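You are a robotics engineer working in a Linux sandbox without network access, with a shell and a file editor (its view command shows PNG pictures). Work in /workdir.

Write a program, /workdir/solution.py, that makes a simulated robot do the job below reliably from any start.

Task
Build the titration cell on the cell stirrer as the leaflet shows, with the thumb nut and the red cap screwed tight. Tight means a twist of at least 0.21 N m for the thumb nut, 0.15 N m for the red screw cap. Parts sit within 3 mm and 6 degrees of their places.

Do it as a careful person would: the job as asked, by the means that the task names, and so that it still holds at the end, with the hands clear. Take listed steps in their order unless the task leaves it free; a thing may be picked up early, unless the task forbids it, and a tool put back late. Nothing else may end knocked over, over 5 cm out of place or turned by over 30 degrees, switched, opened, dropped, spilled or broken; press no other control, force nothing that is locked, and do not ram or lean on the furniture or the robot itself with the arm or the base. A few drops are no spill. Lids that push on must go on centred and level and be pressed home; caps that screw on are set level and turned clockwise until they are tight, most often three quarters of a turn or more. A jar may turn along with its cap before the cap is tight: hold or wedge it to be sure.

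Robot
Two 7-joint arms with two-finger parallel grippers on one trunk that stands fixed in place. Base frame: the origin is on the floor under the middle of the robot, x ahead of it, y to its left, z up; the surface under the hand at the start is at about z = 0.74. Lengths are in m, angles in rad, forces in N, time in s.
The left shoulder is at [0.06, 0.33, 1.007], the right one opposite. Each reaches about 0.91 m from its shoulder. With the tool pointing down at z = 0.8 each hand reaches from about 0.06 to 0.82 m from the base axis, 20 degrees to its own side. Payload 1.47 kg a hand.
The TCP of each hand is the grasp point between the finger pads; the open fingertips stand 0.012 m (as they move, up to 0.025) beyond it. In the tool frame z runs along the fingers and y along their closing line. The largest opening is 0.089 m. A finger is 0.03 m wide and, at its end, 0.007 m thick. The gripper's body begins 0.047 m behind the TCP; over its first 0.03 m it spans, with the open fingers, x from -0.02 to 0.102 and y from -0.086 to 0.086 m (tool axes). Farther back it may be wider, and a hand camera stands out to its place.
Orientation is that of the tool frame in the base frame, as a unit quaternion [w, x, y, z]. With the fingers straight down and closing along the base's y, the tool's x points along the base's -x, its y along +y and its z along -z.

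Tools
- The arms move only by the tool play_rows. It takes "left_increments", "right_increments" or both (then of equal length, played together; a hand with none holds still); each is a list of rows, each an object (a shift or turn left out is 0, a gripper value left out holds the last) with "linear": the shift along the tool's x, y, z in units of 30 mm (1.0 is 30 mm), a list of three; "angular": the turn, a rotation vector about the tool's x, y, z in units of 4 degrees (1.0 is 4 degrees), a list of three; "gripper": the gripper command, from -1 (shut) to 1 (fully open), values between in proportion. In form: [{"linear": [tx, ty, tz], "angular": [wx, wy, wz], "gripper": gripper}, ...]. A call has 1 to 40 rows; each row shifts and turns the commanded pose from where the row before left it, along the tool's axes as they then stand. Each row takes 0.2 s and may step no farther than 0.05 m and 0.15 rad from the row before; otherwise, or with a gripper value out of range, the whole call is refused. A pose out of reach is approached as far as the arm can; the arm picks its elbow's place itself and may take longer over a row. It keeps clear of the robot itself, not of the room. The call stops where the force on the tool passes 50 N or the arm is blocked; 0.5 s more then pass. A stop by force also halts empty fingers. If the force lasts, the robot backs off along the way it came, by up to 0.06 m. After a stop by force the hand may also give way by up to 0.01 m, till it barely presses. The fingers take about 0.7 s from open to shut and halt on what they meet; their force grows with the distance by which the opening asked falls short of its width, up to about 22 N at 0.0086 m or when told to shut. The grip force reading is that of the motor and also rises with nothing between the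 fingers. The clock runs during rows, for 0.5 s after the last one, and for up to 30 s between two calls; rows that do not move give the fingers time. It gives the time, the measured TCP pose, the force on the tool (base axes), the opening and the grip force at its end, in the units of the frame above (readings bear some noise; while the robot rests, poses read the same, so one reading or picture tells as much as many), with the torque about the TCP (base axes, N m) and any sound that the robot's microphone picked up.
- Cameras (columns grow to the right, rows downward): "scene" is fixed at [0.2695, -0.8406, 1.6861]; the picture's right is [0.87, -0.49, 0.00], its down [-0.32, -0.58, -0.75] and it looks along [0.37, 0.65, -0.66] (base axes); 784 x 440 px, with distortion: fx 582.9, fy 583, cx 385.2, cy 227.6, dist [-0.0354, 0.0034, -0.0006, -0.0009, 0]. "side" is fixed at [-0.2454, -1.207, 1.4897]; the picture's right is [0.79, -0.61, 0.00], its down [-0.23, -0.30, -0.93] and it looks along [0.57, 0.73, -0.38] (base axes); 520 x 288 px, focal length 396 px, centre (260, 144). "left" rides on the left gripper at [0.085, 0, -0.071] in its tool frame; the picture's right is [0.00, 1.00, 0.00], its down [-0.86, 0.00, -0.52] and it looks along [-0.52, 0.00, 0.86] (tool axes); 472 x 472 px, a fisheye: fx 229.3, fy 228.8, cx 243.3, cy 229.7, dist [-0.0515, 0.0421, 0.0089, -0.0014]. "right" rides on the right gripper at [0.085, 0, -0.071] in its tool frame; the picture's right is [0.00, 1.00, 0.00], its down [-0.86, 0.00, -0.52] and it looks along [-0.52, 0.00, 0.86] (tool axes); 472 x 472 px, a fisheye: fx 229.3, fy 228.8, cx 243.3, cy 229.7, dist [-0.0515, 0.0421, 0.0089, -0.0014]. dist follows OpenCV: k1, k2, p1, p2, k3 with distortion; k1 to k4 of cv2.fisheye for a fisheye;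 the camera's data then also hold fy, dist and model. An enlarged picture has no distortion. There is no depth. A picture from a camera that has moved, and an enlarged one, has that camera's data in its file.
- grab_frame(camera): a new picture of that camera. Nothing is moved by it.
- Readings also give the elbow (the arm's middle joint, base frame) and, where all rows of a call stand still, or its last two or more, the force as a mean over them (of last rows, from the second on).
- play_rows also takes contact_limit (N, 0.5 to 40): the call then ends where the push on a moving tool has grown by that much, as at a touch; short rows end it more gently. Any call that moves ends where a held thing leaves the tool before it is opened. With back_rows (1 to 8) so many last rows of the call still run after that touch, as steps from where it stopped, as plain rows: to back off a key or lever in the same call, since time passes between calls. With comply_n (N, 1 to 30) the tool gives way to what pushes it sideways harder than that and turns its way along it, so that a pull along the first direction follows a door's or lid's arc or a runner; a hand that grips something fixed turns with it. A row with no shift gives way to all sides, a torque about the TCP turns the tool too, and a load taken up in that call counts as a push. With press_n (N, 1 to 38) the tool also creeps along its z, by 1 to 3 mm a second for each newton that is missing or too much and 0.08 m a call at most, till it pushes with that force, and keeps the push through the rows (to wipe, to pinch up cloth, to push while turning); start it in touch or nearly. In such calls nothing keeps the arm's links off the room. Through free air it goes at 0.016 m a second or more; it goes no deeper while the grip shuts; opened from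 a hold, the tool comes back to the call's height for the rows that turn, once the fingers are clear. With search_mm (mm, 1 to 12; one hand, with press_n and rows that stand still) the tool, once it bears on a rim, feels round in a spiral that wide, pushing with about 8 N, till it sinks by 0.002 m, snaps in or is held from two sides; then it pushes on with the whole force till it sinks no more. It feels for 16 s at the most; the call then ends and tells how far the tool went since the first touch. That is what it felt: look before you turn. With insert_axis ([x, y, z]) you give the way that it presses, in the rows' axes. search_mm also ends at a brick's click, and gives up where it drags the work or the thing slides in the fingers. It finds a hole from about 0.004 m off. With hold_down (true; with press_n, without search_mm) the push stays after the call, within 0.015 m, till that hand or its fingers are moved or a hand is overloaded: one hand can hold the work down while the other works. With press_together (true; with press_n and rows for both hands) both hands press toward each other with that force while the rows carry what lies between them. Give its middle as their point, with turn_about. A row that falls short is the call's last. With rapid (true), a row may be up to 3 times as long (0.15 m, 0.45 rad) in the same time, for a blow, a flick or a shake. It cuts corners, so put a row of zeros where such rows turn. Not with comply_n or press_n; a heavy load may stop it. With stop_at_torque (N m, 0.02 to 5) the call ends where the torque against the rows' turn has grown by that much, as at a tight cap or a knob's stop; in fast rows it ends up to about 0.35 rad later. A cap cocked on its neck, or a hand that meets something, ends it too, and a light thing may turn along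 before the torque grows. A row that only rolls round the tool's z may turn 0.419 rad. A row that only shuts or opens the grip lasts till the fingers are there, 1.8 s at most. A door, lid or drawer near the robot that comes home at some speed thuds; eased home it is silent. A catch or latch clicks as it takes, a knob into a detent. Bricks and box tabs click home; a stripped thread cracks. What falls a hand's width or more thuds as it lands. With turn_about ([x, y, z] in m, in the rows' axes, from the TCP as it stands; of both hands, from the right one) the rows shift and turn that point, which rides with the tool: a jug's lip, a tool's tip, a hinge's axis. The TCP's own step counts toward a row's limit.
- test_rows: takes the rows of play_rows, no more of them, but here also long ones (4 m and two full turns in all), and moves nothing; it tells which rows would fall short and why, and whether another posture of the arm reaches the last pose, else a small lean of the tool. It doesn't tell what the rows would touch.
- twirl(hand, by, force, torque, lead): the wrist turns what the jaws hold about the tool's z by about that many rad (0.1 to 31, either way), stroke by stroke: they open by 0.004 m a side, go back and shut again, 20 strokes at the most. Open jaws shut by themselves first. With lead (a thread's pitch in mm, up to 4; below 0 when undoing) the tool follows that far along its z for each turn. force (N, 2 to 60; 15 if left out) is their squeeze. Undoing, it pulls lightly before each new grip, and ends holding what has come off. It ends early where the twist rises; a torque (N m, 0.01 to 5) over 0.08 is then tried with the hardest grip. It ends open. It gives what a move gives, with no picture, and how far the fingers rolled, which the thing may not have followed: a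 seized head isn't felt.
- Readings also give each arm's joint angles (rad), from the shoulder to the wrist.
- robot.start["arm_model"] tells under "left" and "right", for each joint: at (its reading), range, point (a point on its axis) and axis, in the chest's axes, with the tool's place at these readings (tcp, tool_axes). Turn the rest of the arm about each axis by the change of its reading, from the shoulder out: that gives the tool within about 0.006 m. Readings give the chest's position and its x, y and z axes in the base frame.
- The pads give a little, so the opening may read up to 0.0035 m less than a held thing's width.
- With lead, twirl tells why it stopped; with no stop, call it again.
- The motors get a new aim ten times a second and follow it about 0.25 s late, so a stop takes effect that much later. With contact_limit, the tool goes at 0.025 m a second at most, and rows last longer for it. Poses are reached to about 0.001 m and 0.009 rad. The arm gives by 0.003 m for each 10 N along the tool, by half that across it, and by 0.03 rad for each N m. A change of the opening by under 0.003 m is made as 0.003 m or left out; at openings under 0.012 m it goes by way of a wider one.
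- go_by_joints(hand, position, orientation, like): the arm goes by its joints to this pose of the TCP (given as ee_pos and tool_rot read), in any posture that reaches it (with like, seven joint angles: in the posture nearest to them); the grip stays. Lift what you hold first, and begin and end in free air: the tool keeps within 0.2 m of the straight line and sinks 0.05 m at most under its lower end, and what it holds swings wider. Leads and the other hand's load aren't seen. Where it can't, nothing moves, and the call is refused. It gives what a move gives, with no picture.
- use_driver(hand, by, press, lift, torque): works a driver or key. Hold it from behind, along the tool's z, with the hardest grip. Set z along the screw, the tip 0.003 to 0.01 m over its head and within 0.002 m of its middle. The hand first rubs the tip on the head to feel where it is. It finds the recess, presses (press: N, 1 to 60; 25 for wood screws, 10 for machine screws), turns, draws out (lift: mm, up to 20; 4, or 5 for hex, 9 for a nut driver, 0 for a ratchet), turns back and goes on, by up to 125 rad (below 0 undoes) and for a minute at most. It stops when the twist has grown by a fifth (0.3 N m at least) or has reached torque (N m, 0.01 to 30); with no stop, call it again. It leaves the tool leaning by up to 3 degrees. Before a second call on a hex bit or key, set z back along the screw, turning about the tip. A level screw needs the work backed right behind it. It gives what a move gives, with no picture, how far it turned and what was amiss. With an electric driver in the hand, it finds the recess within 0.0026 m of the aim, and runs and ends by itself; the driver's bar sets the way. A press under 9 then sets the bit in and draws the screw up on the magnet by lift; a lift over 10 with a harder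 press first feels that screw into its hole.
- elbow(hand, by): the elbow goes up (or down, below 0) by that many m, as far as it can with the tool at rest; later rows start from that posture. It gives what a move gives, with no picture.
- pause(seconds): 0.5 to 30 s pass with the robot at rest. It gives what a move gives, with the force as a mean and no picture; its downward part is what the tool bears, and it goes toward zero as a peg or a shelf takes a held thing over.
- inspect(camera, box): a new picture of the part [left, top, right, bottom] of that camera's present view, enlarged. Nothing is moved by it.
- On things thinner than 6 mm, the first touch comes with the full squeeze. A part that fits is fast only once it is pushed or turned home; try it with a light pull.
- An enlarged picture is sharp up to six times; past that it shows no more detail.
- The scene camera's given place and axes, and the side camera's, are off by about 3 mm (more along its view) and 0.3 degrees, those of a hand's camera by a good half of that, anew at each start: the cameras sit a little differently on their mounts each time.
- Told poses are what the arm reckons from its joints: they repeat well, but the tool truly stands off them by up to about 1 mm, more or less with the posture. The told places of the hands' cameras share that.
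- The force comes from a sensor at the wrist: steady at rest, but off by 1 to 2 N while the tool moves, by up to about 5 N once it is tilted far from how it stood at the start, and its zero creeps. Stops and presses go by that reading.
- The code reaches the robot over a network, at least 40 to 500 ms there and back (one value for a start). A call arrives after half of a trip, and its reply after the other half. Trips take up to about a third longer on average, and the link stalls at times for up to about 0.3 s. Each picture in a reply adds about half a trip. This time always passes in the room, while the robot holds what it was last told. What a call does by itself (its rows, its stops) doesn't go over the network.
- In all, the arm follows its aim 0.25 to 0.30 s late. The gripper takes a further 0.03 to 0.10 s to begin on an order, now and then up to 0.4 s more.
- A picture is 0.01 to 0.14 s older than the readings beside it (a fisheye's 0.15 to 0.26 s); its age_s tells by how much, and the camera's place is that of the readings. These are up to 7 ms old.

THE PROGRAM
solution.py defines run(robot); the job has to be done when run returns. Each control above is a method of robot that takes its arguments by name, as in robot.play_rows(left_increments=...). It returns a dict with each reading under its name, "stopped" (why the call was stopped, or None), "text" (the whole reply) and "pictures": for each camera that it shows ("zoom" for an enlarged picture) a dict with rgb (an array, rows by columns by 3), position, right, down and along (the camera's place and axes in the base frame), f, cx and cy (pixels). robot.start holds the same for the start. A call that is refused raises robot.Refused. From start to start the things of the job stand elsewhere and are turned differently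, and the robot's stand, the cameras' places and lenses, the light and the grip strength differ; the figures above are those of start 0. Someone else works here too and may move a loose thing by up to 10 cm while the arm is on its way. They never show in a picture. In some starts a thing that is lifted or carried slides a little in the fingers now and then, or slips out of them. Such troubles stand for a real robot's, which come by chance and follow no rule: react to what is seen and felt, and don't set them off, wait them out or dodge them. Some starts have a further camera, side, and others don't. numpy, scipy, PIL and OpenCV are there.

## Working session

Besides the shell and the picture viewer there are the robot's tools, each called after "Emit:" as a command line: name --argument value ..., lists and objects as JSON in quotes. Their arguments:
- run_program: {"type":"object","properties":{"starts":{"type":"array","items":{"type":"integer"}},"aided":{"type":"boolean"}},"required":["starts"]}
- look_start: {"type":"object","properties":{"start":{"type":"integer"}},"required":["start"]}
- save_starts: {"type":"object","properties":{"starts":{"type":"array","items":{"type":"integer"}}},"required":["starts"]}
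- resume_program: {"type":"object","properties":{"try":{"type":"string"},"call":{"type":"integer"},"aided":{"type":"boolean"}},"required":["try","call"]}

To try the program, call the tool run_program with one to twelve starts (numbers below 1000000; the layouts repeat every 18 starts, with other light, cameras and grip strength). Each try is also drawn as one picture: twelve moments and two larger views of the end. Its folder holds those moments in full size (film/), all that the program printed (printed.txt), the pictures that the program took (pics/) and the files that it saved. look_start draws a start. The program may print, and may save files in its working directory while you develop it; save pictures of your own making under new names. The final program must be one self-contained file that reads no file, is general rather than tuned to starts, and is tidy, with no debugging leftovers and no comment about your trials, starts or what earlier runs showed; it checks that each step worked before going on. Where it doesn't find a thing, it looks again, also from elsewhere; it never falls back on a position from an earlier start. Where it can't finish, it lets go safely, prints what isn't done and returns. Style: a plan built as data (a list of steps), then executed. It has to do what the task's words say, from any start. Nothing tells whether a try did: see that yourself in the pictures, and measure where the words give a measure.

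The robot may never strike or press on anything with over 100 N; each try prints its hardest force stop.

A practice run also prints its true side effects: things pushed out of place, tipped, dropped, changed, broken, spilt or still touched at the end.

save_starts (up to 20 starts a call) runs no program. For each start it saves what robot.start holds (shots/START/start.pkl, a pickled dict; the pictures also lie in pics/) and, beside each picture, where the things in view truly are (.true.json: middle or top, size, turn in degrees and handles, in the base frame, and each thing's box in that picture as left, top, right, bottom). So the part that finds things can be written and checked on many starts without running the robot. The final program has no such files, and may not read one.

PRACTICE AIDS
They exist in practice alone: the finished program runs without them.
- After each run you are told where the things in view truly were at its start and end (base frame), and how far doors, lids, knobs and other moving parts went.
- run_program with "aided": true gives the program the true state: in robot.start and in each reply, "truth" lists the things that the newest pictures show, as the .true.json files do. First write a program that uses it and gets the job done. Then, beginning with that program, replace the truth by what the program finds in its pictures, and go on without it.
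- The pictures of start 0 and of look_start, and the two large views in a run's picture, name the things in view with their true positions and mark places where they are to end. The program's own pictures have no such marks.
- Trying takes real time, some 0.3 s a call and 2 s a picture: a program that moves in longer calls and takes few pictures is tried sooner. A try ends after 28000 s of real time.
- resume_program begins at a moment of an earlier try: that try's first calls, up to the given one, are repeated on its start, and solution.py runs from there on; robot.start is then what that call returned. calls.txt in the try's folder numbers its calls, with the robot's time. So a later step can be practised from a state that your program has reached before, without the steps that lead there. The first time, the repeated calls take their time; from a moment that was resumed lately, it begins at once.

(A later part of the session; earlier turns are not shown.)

```bash
cd /workdir; cut -c1-220 runs/024_start2/log.txt | tail -40; echo; cut -c1-240 runs/024_start4/log.txt | sed -n 1,200p
```

```text
  1 t1 l play1 {'grip': 89.0} p[444.5, 129.8, 1026.3] d[0.0, -0.1, 0.0] F[0.2, 0.0, 0.1] T[-0.01, 0.04, 0.0] w88.7/0 j3 -0.35  
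  2 t5 l go_b  p[636.2, 285.2, 1069.3] d F[-0.2, 0.2, 0.0] T[-0.02, -0.04, 0.0] w88.7/0 j3 -0.03  
  3 t6 l paus  p[636.3, 285.1, 1069.6] d[-0.0, 0.1, 0.1] F[-0.2, 0.0, 0.4] T[0.0, -0.01, 0.0] w88.7/0 j3 -0.04  
> 6 fingers left [0.38, 3.13, 0.27] 0.67
  7 t8 l go_b  p[396.3, 287.7, 1070.0] d F[-0.3, 0.1, 0.1] T[0.0, -0.02, 0.0] w88.7/0 j3 -0.00  
  8 t9 l paus  p[396.6, 287.7, 1069.9] d[-0.0, -0.2, 0.4] F[-0.1, 0.2, 0.1] T[-0.03, -0.02, -0.01] w88.7/0 j3 -0.00  
  10 t11 l go_b  p[562.2, 87.1, 1069.1] d F[-0.3, 0.1, 0.0] T[-0.01, -0.04, 0.0] w88.7/0 j3 0.07  
  11 t12 l paus  p[562.9, 88.1, 1069.6] d[0.4, 0.3, 0.1] F[-0.2, 0.1, 0.1] T[-0.01, -0.03, 0.0] w88.7/0 j3 0.07  
  13 t15 l go_b  p[219.8, 330.3, 1149.3] d F[0.0, 0.0, 0.0] T[0.01, 0.0, 0.0] w88.7/0 j3 -0.00  
  14 t16 r play1 {'grip': 89.0} p[428.4, -254.7, 1081.5] d[0.0, -0.3, 0.1] F[0.0, 0.0, 0.0] T[0.0, 0.0, -0.01] w88.7/0 j3 -0.92  
  15 t19 r go_b  p[637.3, -213.0, 1069.2] d F[-0.2, -0.1, 0.0] T[0.02, -0.03, 0.0] w88.7/0 j3 -0.01  
  16 t20 r paus  p[637.3, -213.0, 1069.1] d[-0.1, -0.3, -0.4] F[-0.3, 0.1, 0.0] T[-0.02, -0.03, -0.01] w88.7/0 j3 -0.01  
> 19 fingers right [0.27, 1.16, 1.68] 0.72
  20 t23 r go_b  p[396.6, -270.7, 1069.7] d F[-0.7, -0.3, 0.2] T[0.04, -0.09, 0.01] w88.7/0 j3 -0.01  
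  21 t24 r paus  p[396.6, -270.6, 1069.6] d[-0.5, 0.4, 0.1] F[-0.5, -0.1, 0.1] T[0.02, -0.07, 0.0] w88.7/0 j3 -0.01  
  23 t26 r go_b  p[410.8, -39.4, 1070.2] d F[-0.4, -0.2, 0.3] T[0.03, -0.05, -0.01] w88.7/0 j3 0.01  
  24 t27 r paus  p[410.1, -40.9, 1069.8] d[-0.6, -0.2, 0.3] F[-0.3, 0.1, 0.2] T[-0.02, -0.03, -0.01] w88.7/0 j3 0.00  
  26 t29 r go_b  p[219.6, -330.8, 1150.2] d F[-0.8, -0.1, 0.3] T[0.02, -0.09, 0.0] w88.7/0 j3 0.00  
== fit the glass call 26
> plan glass left cost 0.3 lean 0 head -30 p[0.0, 0.0, 89.0] -> lean 0 head 80 p[0.0, 0.0, 89.0] cpu 2.0
! route Trouble: the left arm does not reach its goal
!! TROUBLE 26 the left arm does not reach its goal
> 26 RECOVERED
== fit the glass call 26
> plan glass left cost 0.3 lean 0 head -30 p[0.0, 0.0, 89.0] -> lean 0 head 80 p[0.0, 0.0, 89.0] cpu 1.9
! route Trouble: the left arm does not reach its goal
!! TROUBLE 26 the left arm does not reach its goal
> 26 RECOVERED
== fit the glass call 26
> plan glass left cost 0.3 lean 0 head -30 p[0.0, 0.0, 89.0] -> lean 0 head 80 p[0.0, 0.0, 89.0] cpu 2.0
! route Trouble: the left arm does not reach its goal
!! TROUBLE 26 the left arm does not reach its goal
> 26 RECOVERED
== fit the glass call 26
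> plan glass left cost 0.3 lean 0 head -30 p[0.0, 0.0, 89.0] -> lean 0 head 80 p[0.0, 0.0, 89.0] cpu 1.9
! route Trouble: the left arm does not reach its goal
!! TROUBLE 26 the left arm does not reach its goal
> 26 RECOVERED

  1 t1 l play1 {'grip': 89.0} p[387.6, 56.2, 1075.0] d[0.0, -0.2, 0.0] F[0.0, -0.1, 0.0] T[0.0, 0.0, 0.0] w88.8/0 j3 0.11  
  2 t4 l go_b  p[636.0, 285.4, 1069.7] d F[0.0, -0.2, 0.0] T[0.01, -0.02, 0.02] w88.8/0 j3 0.00  
  3 t5 l paus  p[635.9, 285.1, 1069.7] d[-0.4, 0.1, 0.2] F[-0.1, -0.1, -0.1] T[0.0, -0.02, 0.01] w88.8/0 j3 0.00  
> 6 fingers left [-1.4, 0.18, 2.39] 0.69
  7 t8 l go_b  p[396.1, 287.9, 1069.8] d F[0.1, 0.0, -0.1] T[0.0, 0.02, -0.01] w88.8/0 j3 0.00  
  8 t9 l paus  p[396.4, 287.9, 1069.9] d[-0.2, -0.0, 0.4] F[0.1, 0.0, -0.1] T[0.0, 0.02, -0.01] w88.8/0 j3 0.00  
  10 t10 l go_b  p[562.9, 86.8, 1069.8] d F[0.3, -0.2, 0.3] T[0.03, 0.03, 0.01] w88.8/0 j3 0.07  
  11 t11 l paus  p[562.4, 87.6, 1069.4] d[-0.0, -0.1, -0.1] F[0.2, 0.0, 0.0] T[-0.01, 0.04, 0.01] w88.8/0 j3 0.07  
  13 t14 l go_b  p[220.2, 329.9, 1150.1] d F[-0.2, 0.1, 0.4] T[-0.02, 0.01, 0.0] w88.8/0 j3 -0.00  
  14 t14 r play1 {'grip': 89.0} p[407.7, -219.6, 1025.1] d[0.0, -0.3, 0.0] F[0.0, 0.0, -0.1] T[0.01, 0.0, 0.0] w88.8/0 j3 -0.82  
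  15 t18 r go_b  p[637.7, -212.8, 1069.7] d F[0.2, 0.0, 0.2] T[0.01, 0.02, -0.04] w88.8/0 j3 -0.01  
  16 t19 r paus  p[637.1, -213.1, 1069.6] d[-0.3, -0.4, 0.1] F[0.1, -0.1, 0.1] T[0.02, 0.01, -0.01] w88.8/0 j3 -0.01  
> 19 fingers right [2.95, 0.76, 0.73] 0.65
  20 t21 r go_b  p[396.6, -271.4, 1069.4] d F[-0.1, 0.1, 0.2] T[-0.02, -0.02, -0.02] w88.8/0 j3 -0.01  
  21 t22 r paus  p[396.9, -271.1, 1069.5] d[-0.2, -0.1, -0.0] F[0.2, 0.1, 0.0] T[-0.01, 0.01, -0.02] w88.8/0 j3 -0.01  
  23 t24 r go_b  p[410.6, -41.8, 1069.5] d F[0.1, 0.1, 0.1] T[-0.03, 0.01, -0.01] w88.8/0 j3 -0.01  
  24 t26 r paus  p[411.1, -41.9, 1069.4] d[0.4, -1.2, -0.1] F[0.0, -0.1, -0.1] T[0.01, -0.01, -0.01] w88.8/0 j3 -0.01  
  26 t28 r go_b  p[220.3, -329.4, 1150.8] d F[-0.1, 0.0, -0.2] T[0.01, -0.02, -0.01] w88.8/0 j3 0.00  
== fit the glass call 26
> plan glass right cost 0.3 lean 0 head 50 p[0.0, 0.0, 89.0] -> lean 0 head -90 p[0.0, 0.0, 89.0] cpu 2.0
  27 t44 r go_b  p[345.5, 48.3, 1069.5] d F[0.1, -0.1, -0.2] T[0.02, 0.0, -0.01] w88.8/0 j3 0.03  
  28 t46 r paus  p[345.6, 48.2, 1069.6] d[0.9, -0.6, 0.1] F[0.0, -0.2, -0.1] T[0.03, -0.01, -0.01] w88.8/0 j3 0.03  
  30 t48 r play1 {'grip': 86.0} p[344.8, 49.0, 1069.5] d[0.1, 0.2, -0.0] F[0.2, 0.0, 0.1] T[0.0, 0.02, 0.0] w86.1/0 j3 0.03  
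  31 t49 r go_b  p[383.5, 100.0, 876.7] d F[0.3, -0.2, -0.2] T[0.01, 0.03, 0.02] w86.1/0 j3 0.06  
  32 t50 r paus  p[382.7, 99.9, 876.7] d[-0.4, -0.0, -0.3] F[0.1, -0.1, 0.2] T[0.02, 0.0, 0.0] w86.1/0 j3 0.06  
> 33 measure glass score 0.70/0.81 moved [0.6, 0.1] head 50 err [0.6, 1.1, 0.0] tilt 0 
  34 t51 r play1  p[383.6, 100.4, 876.9] d[-0.0, 0.3, -0.1] F[0.1, -0.1, 0.0] T[0.01, 0.01, -0.01] w86.1/0 j3 0.06  
  35 t53 r play7 {'conta': 6.0} p[383.7, 100.7, 846.9] d[0.1, 0.6, -0.1] F[0.0, -0.1, 0.1] T[0.01, -0.01, 0.0] w86.1/0 j3 0.06  
  36 t55 r play7 {'conta': 6.0} p[383.3, 99.5, 828.3] d[-0.3, -0.6, -0.7] F[0.0, -0.1, 0.0] T[0.01, 0.01, 0.0] w86.1/0 j3 0.02  
  37 t56 r play1 {'grip': 0.0} p[383.2, 99.9, 828.5] d[-0.4, -0.2, -0.5] F[0.0, 0.0, -0.1] T[0.01, 0.0, 0.0] w76.0/28 j3 0.02  
  38 t58 r play3  p[383.8, 100.2, 849.1] d[0.2, 0.1, 0.1] F[0.1, 0.0, -1.4] T[0.02, 0.0, -0.02] w76.0/28 j3 0.02  
  39 t59 r go_b  p[399.5, -207.4, 932.6] d F[0.0, 0.3, -1.5] T[-0.04, 0.01, 0.0] w76.0/28 j3 0.00  
  40 t60 r paus  p[400.2, -206.9, 933.0] d[0.1, 0.1, -0.0] F[0.0, 0.0, -1.4] T[0.0, 0.02, -0.01] w76.0/28 j3 -0.00  
> 41 measure stirrer score 0.43/0.69 moved [0.2, -2.3] head 24 err [0.3, -0.5, 0.0] tilt 0 yaw 1.0 | hold err [1.6, 0.2, -0.5] tilt 0
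  42 t62 r go_b  p[402.6, -143.1, 902.7] d F[0.1, -0.2, -1.3] T[0.05, 0.01, 0.0] w76.0/28 j3 0.03  
  43 t64 r play4 {'conta': 5.0} p[401.9, -142.6, 886.4] d[-0.3, -0.2, 0.9] F[-0.1, 0.0, -1.2] T[-0.01, -0.01, 0.0] w76.0/28 j3 0.03  
  44 t66 r play7 {'conta': 5.0} p[402.5, -142.1, 870.5] d[0.3, 0.3, 3.0] F[-0.2, -0.1, 0.6] T[0.03, 0.03, 0.0] w76.0/28 j3 0.03 STOP stopped in row 7 (right hand): the force on the tool changed by as much as was asked; the commanded pose no
  45 t67 r play1  p[402.5, -142.0, 871.3] d[0.0, 0.1, -0.1] F[0.1, 0.0, -1.2] T[0.07, -0.04, -0.01] w76.0/28 j3 0.03  
> 45 lower short 0.0
  46 t68 r play1 {'grip': 81.0} p[402.6, -142.0, 871.4] d[0.1, 0.0, 0.1] F[-0.1, -0.2, 0.2] T[0.04, -0.02, -0.01] w81.3/0 j3 0.03  
  47 t70 r play6  p[402.2, -142.4, 916.7] d[-0.3, -0.4, 0.4] F[-0.1, 0.0, -0.3] T[0.01, -0.01, -0.01] w81.3/0 j3 0.03  
  48 t71 r go_b  p[402.8, -141.8, 916.4] d F[-0.2, 0.0, -0.1] T[0.01, -0.02, 0.0] w81.3/0 j3 0.03  
  49 t72 r paus  p[402.8, -141.8, 916.4] d[0.3, 0.2, 0.1] F[0.0, 0.0, -0.1] T[0.0, 0.0, 0.0] w81.3/0 j3 0.03  
> 50 measure glass score 0.45/0.49 moved [-0.0, 0.1] head 25 err [0.8, 0.9, 0.0] tilt 0 
== fit the disc call 50
> plan disc left cost 2.1 lean 0 head -20 p[0.0, 0.0, 28.0] -> lean 0 head -170 p[0.0, 0.0, 28.0] cpu 2.0
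  51 t76 r go_b  p[219.8, -330.6, 1150.4] d F[0.1, 0.0, -0.2] T[0.0, 0.01, 0.0] w81.3/0 j3 -0.00  
  52 t78 l go_b  p[547.1, 164.6, 1069.7] d F[0.3, -0.1, 0.3] T[0.01, 0.03, 0.0] w88.8/0 j3 0.02  
  53 t79 l paus  p[546.9, 164.8, 1069.5] d[-0.1, -0.2, -0.0] F[0.0, -0.2, 0.0] T[0.02, 0.0, 0.0] w88.8/0 j3 0.02  
  55 t80 l play1 {'grip': 30.0} p[546.9, 164.8, 1069.5] d[-0.1, -0.2, -0.0] F[0.2, -0.3, 0.1] T[0.05, 0.03, 0.01] w29.6/0 j3 0.02  
  56 t82 l go_b  p[607.7, 144.4, 884.8] d F[-0.3, -0.1, 0.2] T[0.03, -0.03, 0.01] w29.6/0 j3 0.03  
  57 t83 l paus  p[607.6, 144.6, 885.3] d[0.1, 0.1, 0.3] F[-0.1, -0.1, 0.1] T[0.02, -0.03, 0.0] w29.6/0 j3 0.03  
> 58 measure disc score 0.60/0.89 moved [0.7, -0.6] head -20 err [0.2, 0.8, 0.0] tilt 0 
  59 t84 l play1  p[608.2, 143.7, 885.0] d[-0.0, -0.1, 0.0] F[0.0, -0.1, 0.2] T[0.02, -0.01, 0.01] w29.6/0 j3 0.03  
  60 t88 l play20 {'conta': 6.0} p[608.2, 143.7, 785.0] d[-0.0, -0.1, -1.0] F[-0.1, -0.1, 0.3] T[0.01, -0.01, 0.01] w29.6/0 j3 0.03  
  61 t90 l play7 {'conta': 6.0} p[608.3, 143.8, 767.0] d[0.1, -0.0, -1.0] F[0.0, -0.1, 0.3] T[0.01, -0.01, -0.01] w29.6/0 j3 0.03  
  62 t91 l play1 {'grip': 0.0} p[608.1, 143.9, 766.8] d[-0.1, 0.1, -1.2] F[-0.2, -0.1, 0.2] T[0.02, -0.02, 0.0] w20.0/28 j3 0.03  
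  63 t92 l play3  p[607.4, 143.9, 786.8] d[-0.8, 0.1, -1.2] F[0.0, -0.1, 0.1] T[0.01, 0.0, 0.0] w20.0/28 j3 0.03  
  64 t94 l go_b  p[393.9, -130.2, 951.7] d F[0.2, -0.1, 0.4] T[0.0, 0.03, 0.01] w20.0/29 j3 0.01  
  65 t95 l go_b  p[403.0, -142.1, 921.3] d F[0.0, -0.2, 0.1] T[0.03, 0.01, 0.0] w20.0/28 j3 0.02  
  66 t96 l paus  p[403.0, -142.0, 921.2] d[0.2, 0.2, 0.2] F[0.0, -0.2, 0.1] T[0.02, 0.01, 0.0] w20.0/28 j3 0.02  
> 67 measure glass score 0.43/0.52 moved [-1.9, 0.6] head -55 err [-1.1, 1.4, 0.0] tilt 0 | hold err [0.0, -0.0, 0.4] tilt 1
  68 t97 l go_b  p[400.6, -141.7, 924.8] d F[0.2, -0.1, 0.2] T[0.0, 0.04, 0.0] w20.0/28 j3 0.02  
  69 t100 l play10 {'conta': 4.0} p[400.8, -141.6, 879.3] d[-0.1, -0.1, -0.5] F[-0.1, 0.0, 0.0] T[-0.01, -0.02, 0.01] w20.0/28 j3 0.02  
  70 t102 l play7 {'conta': 4.0} p[400.8, -141.7, 861.6] d[-0.1, -0.2, -0.2] F[0.0, 0.0, 0.0] T[0.0, 0.01, -0.01] w20.0/28 j3 0.03  
  71 t102 l play1 {'grip': 25.0} p[400.7, -141.7, 861.6] d[-0.2, -0.2, -0.2] F[0.1, -0.1, 0.2] T[0.02, 0.02, 0.0] w24.8/0 j3 0.03  
  72 t105 l play9  p[400.2, -141.7, 926.5] d[-0.7, -0.2, -0.3] F[0.1, -0.1, 0.0] T[0.0, 0.01, 0.0] w24.8/0 j3 0.04  
  73 t106 l go_b  p[383.3, -116.5, 927.5] d F[-0.2, 0.0, 0.2] T[0.0, -0.03, -0.01] w24.8/0 j3 0.04  
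  74 t107 l paus  p[383.3, -116.8, 927.0] d[-0.3, 0.2, 0.2] F[0.0, -0.1, 0.1] T[0.01, 0.0, 0.0] w24.8/0 j3 0.04  
> 75 measure disc score 0.59/0.76 moved [2.2, -9.8] head -55 err [-0.9, 0.7, 0.0] tilt 0 
== centre the disc call 75
  76 t108 l go_b  p[383.2, -116.8, 927.1] d F[0.0, -0.2, 0.2] T[0.04, 0.0, -0.01] w24.8/0 j3 0.04  
  77 t109 l paus  p[383.2, -116.8, 927.1] d[-0.4, 0.2, 0.3] F[0.1, -0.2, 0.1] T[0.01, 0.01, 0.0] w24.8/0 j3 0.04  
> 78 measure glass score 0.58/0.62 moved [-0.3, -0.2] head -55 err [-1.4, 1.2, 0.0] tilt 0 
  79 t110 l paus  p[383.3, -116.8, 927.1] d[-0.3, 0.2, 0.3] F[0.0, -0.2, 0.2] T[0.02, 0.0, 0.0] w24.8/0 j3 0.04  
> 80 measure disc score 0.59/0.77 moved [2.4, -9.5] head -55 err [-1.0, 0.7, 0.0] tilt 0 
> 80 offset [2.4, -9.5]
> plan gas tube right cost 0.7 lean 0 head 80 p[0.0, 0.0, 97.0] -> lean 0 head -90 p[0.0, 0.0, 97.0] cpu 1.3
  81 t113 l go_b  p[449.5, 280.3, 1119.9] d F[0.1, -0.1, -0.2] T[0.02, 0.01, 0.0] w24.8/0 j3 0.00  
  82 t115 l go_b  p[220.0, 330.0, 1150.2] d F[0.3, 0.0, 0.2] T[-0.01, 0.06, 0.0] w24.8/0 j3 0.00  
  83 t117 r go_b  p[550.2, -312.7, 1069.8] d F[0.1, -0.1, 0.0] T[0.01, -0.02, -0.01] w81.3/0 j3 0.02  
  84 t118 r paus  p[549.8, -312.4, 1069.9] d[0.0, 0.3, 0.4] F[0.0, -0.2, 0.0] T[0.01, 0.0, 0.01] w81.3/0 j3 0.02  
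  86 t119 r play1 {'grip': 25.0} p[549.8, -312.4, 1069.9] d[0.0, 0.3, 0.4] F[0.0, -0.2, -0.2] T[0.01, -0.01, 0.01] w24.8/0 j3 0.02  
  87 t121 r go_b  p[614.2, -310.1, 885.2] d F[-0.1, 0.1, -0.1] T[-0.01, -0.01, 0.0] w24.8/0 j3 0.01  
  88 t122 r paus  p[613.9, -310.3, 885.3] d[0.3, 0.1, 0.3] F[0.0, -0.1, 0.0] T[0.02, 0.0, 0.01] w24.8/0 j3 0.01  
> 89 measure gas tube score 0.62/0.74 moved [2.2, 0.3] head 80 err [-0.1, 1.8, 0.0] tilt 0 
  90 t123 r play1  p[616.2, -309.9, 885.2] d[0.3, 0.3, 0.2] F[0.0, 0.0, 0.0] T[0.0, -0.01, 0.0] w24.8/0 j3 0.01  
  91 t125 r play6 {'conta': 6.0} p[615.9, -310.1, 859.6] d[0.0, 0.1, 0.6] F[0.1, 0.0, 0.2] T[0.01, 0.02, 0.0] w24.8/0 j3 0.01  
  92 t127 r play7 {'conta': 6.0} p[615.8, -310.4, 841.2] d[-0.1, -0.2, 0.2] F[0.0, 0.0, 0.0] T[-0.01, 0.0, 0.01] w24.8/0 j3 0.01  
  93 t128 r play1 {'grip': 0.0} p[615.8, -310.4, 841.3] d[-0.1, -0.2, 0.3] F[-0.1, 0.0, 0.2] T[0.0, 0.0, 0.01] w14.7/28 j3 0.01  
  94 t130 r play7  p[615.6, -310.2, 890.9] d[-0.3, -0.0, -0.1] F[0.0, -0.1, -0.4] T[0.02, 0.0, 0.01] w14.7/28 j3 0.02  
  95 t132 r go_b  p[401.3, -147.5, 1029.2] d F[0.1, -0.2, -0.4] T[0.03, 0.02, 0.0] w14.7/28 j3 0.01  
  96 t133 r go_b  p[401.8, -147.5, 929.2] d F[-0.1, 0.0, -0.2] T[0.01, 0.0, 0.0] w14.7/28 j3 0.02  
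  97 t135 r play5 {'conta': 5.0} p[402.2, -147.4, 909.6] d[0.4, 0.2, 0.3] F[-0.2, -0.1, -0.1] T[0.02, -0.03, 0.0] w14.7/28 j3 0.02  
  98 t137 r play7 {'conta': 5.0} p[402.2, -147.5, 894.0] d[0.4, 0.1, 2.7] F[-0.1, -0.3, 0.8] T[0.01, 0.02, 0.01] w14.7/28 j3 0.03 STOP stopped in row 7 (right hand): the force on the tool changed by as much as was asked; the commanded pose 
> 98 lower short -0.3
  99 t142 r play19 {'press': 5.0} p[399.7, -135.4, 893.7] d[-2.5, 12.1, -0.3] F[0.1, -1.1, 4.2] T[-0.07, -0.01, 0.0] w14.7/28 j3 0.04  
  100 t143 r play5  p[398.6, -135.8, 927.0] d[-1.1, -0.4, -1.7] F[0.0, -0.1, -0.3] T[0.0, 0.01, 0.0] w14.7/28 j3 0.04  
  101 t144 r go_b  p[399.3, -135.0, 988.9] d F[-0.1, -0.1, -0.3] T[0.03, -0.01, -0.01] w14.7/28 j3 0.05  
  102 t145 r paus  p[399.3, -135.0, 988.5] d[-0.4, 0.4, -0.2] F[0.0, 0.1, -0.3] T[-0.01, 0.0, -0.01] w14.7/28 j3 0.05  
> 103 measure glass score 0.58/0.63 moved [1.1, -0.1] head 25 err [-0.3, 0.1, 0.0] tilt 0 | hold err [1.6, 0.9, -0.8] tilt 0
  104 t146 r paus  p[399.3, -135.0, 988.5] d[-0.4, 0.4, -0.2] F[0.1, 0.0, -0.3] T[0.01, 0.02, -0.01] w14.7/28 j3 0.05  
> 105 measure disc score 0.54/0.63 moved [-1.7, 10.9] head 25 err [0.4, 0.5, 0.0] tilt 0 | hold err [1.6, 0.9, -0.8] tilt 0
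> 105 offset [0.7, 1.4]
  106 t147 r go_b  p[386.3, -142.0, 1018.5] d F[0.1, 0.0, -0.1] T[0.01, 0.01, 0.0] w14.7/28 j3 -0.01  
  107 t150 r go_b  p[616.0, -310.4, 891.7] d F[0.1, 0.1, 0.2] T[0.0, 0.02, 0.03] w14.7/28 j3 0.00  
  108 t152 r play8 {'conta': 5.0} p[615.6, -310.6, 856.0] d[-0.2, -0.2, -0.3] F[0.0, 0.2, 0.0] T[0.0, -0.02, 0.01] w14.7/28 j3 0.00  
  109 t154 r play7 {'conta': 5.0} p[616.3, -310.5, 841.2] d[0.5, -0.1, 2.9] F[0.1, -0.1, 0.4] T[0.02, 0.0, 0.01] w14.7/28 j3 0.01 STOP stopped in row 7 (right hand): the force on the tool changed by as much as was asked; the commanded pose 
> 109 lower short -0.1
  110 t155 r play1 {'grip': 20.0} p[616.2, -310.5, 841.1] d[-0.1, 0.0, -0.1] F[-0.1, -0.1, -0.1] T[0.02, -0.01, 0.01] w19.5/0 j3 0.01  
  111 t157 r play6  p[615.8, -310.5, 885.9] d[-0.5, 0.0, -0.3] F[0.1, 0.1, -0.4] T[-0.03, 0.02, 0.0] w19.5/0 j3 0.01  
== fit the lid call 111
> plan lid left cost 0.6 lean 0 head -170 p[0.0, -27.0, 47.0] -> lean 0 head -170 p[0.0, -27.0, 47.0] cpu 1.4
  112 t161 r go_b  p[219.9, -330.2, 1150.2] d F[-0.2, -0.1, 0.0] T[0.0, -0.02, 0.0] w19.5/0 j3 0.00  
  113 t162 l go_b  p[386.9, 309.7, 1069.4] d F[0.2, -0.3, 0.3] T[0.03, 0.03, 0.0] w24.8/0 j3 0.01  
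  114 t163 l paus  p[386.8, 309.8, 1069.4] d[-0.3, 0.2, -0.1] F[0.2, -0.2, 0.2] T[0.02, 0.03, 0.0] w24.8/0 j3 0.01  
  116 t165 l play1 {'grip': 28.0} p[386.8, 309.8, 1069.4] d[-0.3, 0.2, -0.1] F[0.0, -0.2, 0.2] T[0.02, 0.02, 0.0] w27.5/0 j3 0.01  
  117 t167 l go_b  p[424.4, 310.4, 884.3] d F[-0.1, -0.1, 0.1] T[0.04, 0.0, 0.0] w27.5/0 j3 0.03  
  118 t168 l paus  p[424.4, 310.4, 884.8] d[0.2, 0.3, -0.2] F[0.1, 0.0, 0.3] T[0.02, 0.03, 0.0] w27.5/0 j3 0.03  
> 119 measure lid score 0.45/0.64 moved [0.6, 0.8] head 90 err [0.2, 2.6, 0.0] tilt 0 yaw 0.3 
  120 t169 l play1  p[424.4, 310.4, 884.8] d[-0.4, -0.1, -0.2] F[0.1, -0.1, 0.4] T[0.04, 0.04, 0.0] w27.5/0 j3 0.03  
  121 t173 l play17 {'conta': 6.0} p[424.9, 310.6, 804.9] d[0.1, 0.1, -0.1] F[0.1, -0.3, 0.3] T[0.04, 0.02, -0.01] w27.5/0 j3 0.04  
  122 t175 l play7 {'conta': 6.0} p[424.8, 310.6, 787.3] d[0.0, 0.1, 0.3] F[0.1, -0.1, 0.2] T[0.01, 0.02, 0.0] w27.5/0 j3 0.04  
  123 t176 l play1 {'grip': 0.0} p[424.7, 310.6, 787.3] d[-0.1, 0.1, 0.3] F[0.1, 0.0, 0.3] T[0.0, 0.05, -0.01] w17.6/28 j3 0.04  
  124 t177 l play3  p[424.9, 310.6, 806.8] d[0.1, 0.1, -0.2] F[0.2, -0.2, -0.7] T[0.02, 0.05, 0.0] w17.6/28 j3 0.04  
  125 t180 l go_b  p[384.4, -123.2, 1039.6] d F[0.3, -0.2, -0.6] T[0.03, 0.02, 0.0] w17.6/29 j3 0.04  
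  126 t181 l paus  p[384.5, -122.9, 1039.3] d[0.1, 0.2, -0.7] F[0.2, -0.1, -0.7] T[0.03, 0.01, -0.02] w17.6/28 j3 0.04  
> 127 measure glass score 0.79/0.81 moved [-1.1, 0.9] head -55 err [-1.4, 1.0, 0.0] tilt 0 | hold err [0.8, -1.7, -0.1] tilt 0 yaw -0.2
  128 t182 l go_b  p[424.9, -129.7, 980.5] d F[-0.1, -0.5, -0.7] T[0.09, -0.03, -0.01] w17.6/28 j3 0.03  
  129 t184 l play9 {'conta': 5.0} p[424.7, -130.2, 958.7] d[-0.4, -0.6, 21.4] F[0.0, 0.0, 0.2] T[0.0, 0.08, -0.01] w17.6/27 j3 0.04 STOP stopped in row 7 (left hand): the force on the tool changed by as much as was asked; the commanded pose
  130 t189 l play8 {'press': 8, 'searc': 4} p[427.6, -130.6, 942.2] d[2.9, -0.4, -16.5] F[0.8, -0.5, 2.9] T[-0.07, 0.29, 0.04] w17.6/28 j3 0.07 STOP stopped in row 8 (left hand): it sank and bears again, or is held from two sides; the comma
  131 t191 l play8 {'conta': 5.0} p[429.5, -130.8, 936.8] d[1.9, -0.2, 17.5] F[1.6, -0.2, 4.0] T[-0.13, 0.41, 0.06] w17.9/28 j3 0.07 STOP stopped in row 6 (left hand): the force on the tool changed by as much as was asked; the commanded pos
  132 t192 l play1  p[429.2, -130.5, 937.7] d[-0.3, 0.3, -1.2] F[1.6, -0.1, 3.7] T[-0.1, 0.38, 0.04] w17.9/28 j3 0.07  
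  133 t192 l play1  p[428.6, -130.3, 939.1] d[-0.9, 0.5, -1.8] F[1.6, -0.5, 3.3] T[-0.11, 0.32, 0.08] w17.6/28 j3 0.07  
  134 t193 l play1  p[428.0, -130.4, 940.3] d[-1.5, 0.4, -2.4] F[1.6, 0.4, 3.0] T[-0.1, 0.29, -0.01] w17.6/28 j3 0.07  
  135 t194 l play1  p[427.5, -130.9, 941.0] d[-2.0, -0.1, -3.4] F[1.6, -0.1, 2.1] T[-0.06, 0.22, 0.04] w17.3/28 j3 0.07  
  136 t195 l play1  p[426.9, -131.0, 942.2] d[-2.6, -0.2, -3.4] F[0.6, -0.4, 0.7] T[-0.01, 0.13, 0.03] w17.3/28 j3 0.07  
> 136 lower short 14.5
!! TROUBLE 136 the lid does not go in
  137 t196 l play4  p[427.0, -130.8, 967.1] d[0.1, 0.2, -0.1] F[0.2, -0.2, -0.8] T[0.06, 0.02, -0.01] w16.8/28 j3 0.07  
  138 t199 l go_b  p[424.1, 310.7, 807.2] d F[0.0, -0.1, -0.8] T[0.04, 0.05, -0.01] w16.8/27 j3 -0.12  
  139 t201 l play8 {'conta': 5.0} p[424.6, 310.6, 785.7] d[-0.1, 0.0, 1.4] F[0.3, -0.2, 0.3] T[0.06, 0.05, -0.01] w16.8/28 j3 -0.12 STOP stopped in row 8 (left hand): the force on the tool changed by as much as was asked; the commanded pose
> 139 lower short -1.6
  140 t202 l play1 {'grip': 23.0} p[424.6, 310.6, 785.7] d[0.0, 0.0, 0.0] F[0.2, -0.2, 0.3] T[0.02, 0.05, -0.01] w23.2/0 j3 -0.12  
  141 t204 l play6  p[424.5, 310.7, 826.3] d[-0.1, 0.1, 0.6] F[0.1, -0.2, 0.1] T[0.02, 0.04, -0.02] w23.2/0 j3 -0.12  
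> 141 RECOVERED
== fit the lid call 141
> plan lid left cost 0.6 lean 0 head -170 p[0.0, -27.0, 47.0] -> lean 0 head -170 p[0.0, -27.0, 47.0] cpu 1.3
  142 t208 l go_b  p[387.5, 310.1, 1070.2] d F[0.2, -0.3, 0.2] T[0.03, 0.03, -0.01] w23.2/0 j3 0.00  
  143 t209 l paus  p[387.8, 310.0, 1069.9] d[0.2, -0.3, 0.4] F[0.2, -0.3, 0.1] T[0.03, 0.04, -0.02] w23.2/0 j3 0.00  
> 144 search lid 0.69 moved [-2.0, -5.0] cpu 0.1 err [-0.4, 2.2, 0.0] tilt 0 yaw 0.2
> plan lid left cost 0.5 lean 0 head -170 p[0.0, -27.0, 47.0] -> lean 0 head -170 p[0.0, -27.0, 47.0] cpu 1.3
  145 t212 l play1 {'grip': 28.0} p[387.8, 310.0, 1069.9] d[0.2, -0.3, 0.4] F[0.2, -0.4, 0.2] T[0.04, 0.04, -0.02] w28.0/0 j3 0.00  
  146 t214 l go_b  p[424.3, 310.7, 885.1] d F[0.2, -0.2, 0.4] T[0.04, 0.04, -0.02] w28.0/0 j3 0.02  
  147 t215 l paus  p[424.3, 310.7, 885.1] d[0.1, 0.2, 0.1] F[0.0, -0.1, 0.2] T[0.04, 0.04, -0.02] w28.0/0 j3 0.02  
> 148 measure lid score 0.40/0.59 moved [0.9, 0.2] head 80 err [0.5, 2.4, 0.0] tilt 0 yaw 0.5 
  149 t216 l play1  p[424.7, 311.2, 885.2] d[-0.4, 0.6, 0.2] F[0.0, -0.3, 0.4] T[0.06, 0.02, -0.01] w28.0/0 j3 0.02  
  150 t220 l play16 {'conta': 6.0} p[424.7, 310.3, 805.5] d[-0.4, -0.3, 0.5] F[0.0, -0.3, 0.3] T[0.04, 0.0, -0.01] w28.0/0 j3 0.03  
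  151 t222 l play7 {'conta': 6.0} p[424.9, 310.5, 786.9] d[-0.2, -0.1, -0.1] F[0.0, -0.2, 0.3] T[0.05, 0.01, -0.01] w28.0/0 j3 0.03  
  152 t223 l play1 {'grip': 0.0} p[424.8, 310.6, 786.8] d[-0.3, 0.0, -0.2] F[-0.2, 0.0, 0.5] T[0.0, 0.04, -0.02] w17.6/28 j3 0.03  
  153 t224 l play3  p[425.0, 311.0, 806.9] d[-0.1, 0.4, -0.1] F[0.1, -0.2, -0.8] T[0.05, 0.05, 0.0] w17.6/28 j3 0.02  
  154 t226 l go_b  p[383.1, -122.6, 1040.0] d F[0.1, -0.3, -0.9] T[0.03, 0.01, -0.01] w17.6/28 j3 0.04  
  155 t227 l paus  p[383.0, -122.1, 1039.9] d[-0.3, 0.1, -0.1] F[0.0, -0.1, -0.7] T[0.02, -0.01, 0.0] w17.6/28 j3 0.04  
> 156 measure glass score 0.80/0.81 moved [-0.2, -0.4] head -55 err [-1.6, 0.7, 0.0] tilt 0 | hold err [0.4, -2.0, 1.0] tilt 0 yaw -0.2
  157 t229 l go_b  p[425.1, -129.6, 979.8] d F[0.0, -0.2, -0.8] T[0.05, 0.0, -0.02] w17.6/28 j3 0.03  
  158 t230 l play9 {'conta': 5.0} p[424.9, -129.9, 957.9] d[0.1, -0.0, 21.1] F[-0.1, -0.3, 0.3] T[-0.01, 0.1, -0.01] w17.6/28 j3 0.03 STOP stopped in row 7 (left hand): the force on the tool changed by as much as was asked; the commanded po
  159 t236 l play8 {'press': 8, 'searc': 4} p[428.1, -131.1, 941.7] d[3.2, -1.2, -16.2] F[0.6, -0.6, 3.0] T[-0.08, 0.26, 0.02] w17.6/27 j3 0.07 STOP stopped in row 8 (left hand): it sank and bears again, or is held from two sides; the comma
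  160 t238 l play8 {'conta': 5.0} p[429.7, -131.1, 937.2] d[1.6, 0.0, 18.4] F[1.3, -0.2, 4.0] T[-0.12, 0.33, 0.06] w17.9/28 j3 0.07 STOP stopped in row 6 (left hand): the force on the tool changed by as much as was asked; the commanded pose
  161 t238 l play1  p[428.9, -130.7, 938.6] d[-0.8, 0.4, -0.8] F[1.7, -0.7, 3.4] T[-0.1, 0.3, 0.1] w17.9/28 j3 0.07  
  162 t239 l play1  p[429.0, -130.7, 939.7] d[-0.7, 0.4, -1.6] F[1.5, -0.5, 3.1] T[-0.1, 0.26, 0.07] w17.6/28 j3 0.07  
  163 t240 l play1  p[428.2, -131.2, 941.0] d[-1.5, -0.1, -2.0] F[1.4, -0.1, 2.2] T[-0.05, 0.19, 0.04] w17.6/28 j3 0.07  
  164 t240 l play1  p[427.9, -131.3, 941.4] d[-1.8, -0.2, -3.0] F[1.0, -0.4, 1.5] T[-0.04, 0.14, 0.04] w17.3/28 j3 0.07  
  165 t241 l play1  p[427.9, -131.1, 942.6] d[-1.8, 0.0, -2.8] F[0.5, -0.3, 0.4] T[-0.01, 0.07, 0.02] w17.3/28 j3 0.07  
> 165 lower short 15.4
!! TROUBLE 165 the lid does not go in
  166 t242 l play3  p[427.6, -130.8, 961.9] d[-0.3, 0.3, -0.7] F[0.0, -0.2, -1.1] T[0.05, -0.03, 0.0] w16.8/28 j3 0.07  
  167 t245 l go_b  p[424.8, 310.8, 806.8] d F[0.0, -0.4, -0.7] T[0.07, 0.04, -0.02] w16.8/28 j3 -0.13  
  168 t248 l play8 {'conta': 5.0} p[425.0, 310.4, 785.4] d[0.2, -0.2, 1.6] F[0.3, -0.3, 0.2] T[0.08, 0.01, -0.02] w16.8/28 j3 -0.13 STOP stopped in row 8 (left hand): the force on the tool changed by as much as was asked; the commanded pose
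> 168 lower short -1.4
  169 t248 l play1 {'grip': 23.0} p[425.0, 310.4, 785.3] d[0.0, 0.0, -0.1] F[0.1, -0.3, 0.2] T[0.04, 0.02, -0.01] w23.2/0 j3 -0.13  
  170 t250 l play6  p[424.7, 310.7, 825.3] d[-0.3, 0.3, -0.1] F[-0.1, -0.2, 0.1] T[0.03, 0.0, -0.01] w23.2/0 j3 -0.13  
> 170 RECOVERED
== fit the lid call 170
> plan lid left cost 0.5 lean 0 head -170 p[0.0, -27.0, 47.0] -> lean 0 head -170 p[0.0, -27.0, 47.0] cpu 1.2
  171 t254 l go_b  p[386.3, 306.5, 1069.6] d F[0.1, -0.3, 0.0] T[0.03, 0.02, -0.02] w23.2/0 j3 -0.00  
  172 t255 l paus  p[386.6, 306.3, 1069.4] d[0.1, 0.1, -0.1] F[0.2, -0.4, 0.0] T[0.05, 0.02, -0.01] w23.2/0 j3 0.00  
> 173 search lid 0.69 moved [-3.0, -4.0] cpu 0.1 err [0.3, 2.2, 0.0] tilt 0 yaw -0.5
> plan lid left cost 0.5 lean 0 head -170 p[0.0, -27.0, 47.0] -> lean 0 head -170 p[0.0, -27.0, 47.0] cpu 1.2
  174 t257 l play1 {'grip': 28.0} p[386.6, 306.3, 1069.4] d[0.1, 0.1, -0.1] F[0.2, -0.4, 0.0] T[0.05, 0.02, 0.0] w28.0/0 j3 0.00  
  175 t260 l go_b  p[424.3, 310.4, 885.2] d F[0.0, -0.2, 0.4] T[0.02, 0.0, -0.01] w28.0/0 j3 0.02  
  176 t261 l paus  p[424.4, 310.3, 885.6] d[-0.0, -0.6, 0.6] F[0.0, -0.3, 0.3] T[0.03, 0.02, -0.01] w28.0/0 j3 0.02  
> 177 measure lid score 0.36/0.52 moved [0.3, -0.1] head 69 err [0.6, 2.1, 0.0] tilt 0 yaw -0.1 
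  178 t262 l play1  p[424.6, 310.3, 885.3] d[-0.1, -0.4, 0.3] F[0.1, -0.2, 0.3] T[0.03, 0.0, 0.0] w28.0/0 j3 0.02  
  179 t265 l play16 {'conta': 6.0} p[424.9, 310.6, 804.7] d[0.2, -0.1, -0.3] F[0.0, -0.2, 0.2] T[0.03, 0.01, 0.0] w28.0/0 j3 0.03  
  180 t267 l play7 {'conta': 6.0} p[424.6, 310.8, 786.1] d[-0.1, 0.1, -0.9] F[-0.1, -0.2, 0.3] T[0.02, 0.0, -0.01] w28.0/0 j3 0.02  
  181 t268 l play1 {'grip': 0.0} p[424.6, 310.9, 787.4] d[-0.1, 0.2, 0.4] F[0.5, -0.2, 1.2] T[-0.01, 0.0, 0.02] w17.6/28 j3 0.02  
  182 t269 l play3  p[424.9, 310.9, 807.2] d[0.2, 0.2, 0.2] F[0.0, -0.1, -0.7] T[0.04, 0.03, -0.01] w17.6/28 j3 0.03  
  183 t272 l go_b  p[383.1, -122.5, 1040.2] d F[0.0, -0.2, -0.8] T[0.04, -0.02, -0.01] w17.6/27 j3 0.04  
  184 t273 l paus  p[383.2, -122.4, 1039.9] d[0.1, 0.1, -0.1] F[-0.1, -0.2, -0.7] T[0.04, -0.03, -0.01] w17.6/28 j3 0.04  
> 185 measure glass score 0.79/0.81 moved [0.2, -0.1] head -55 err [-1.4, 0.6, 0.0] tilt 0 | hold err [0.3, -2.2, 0.5] tilt 0 yaw -0.1
```

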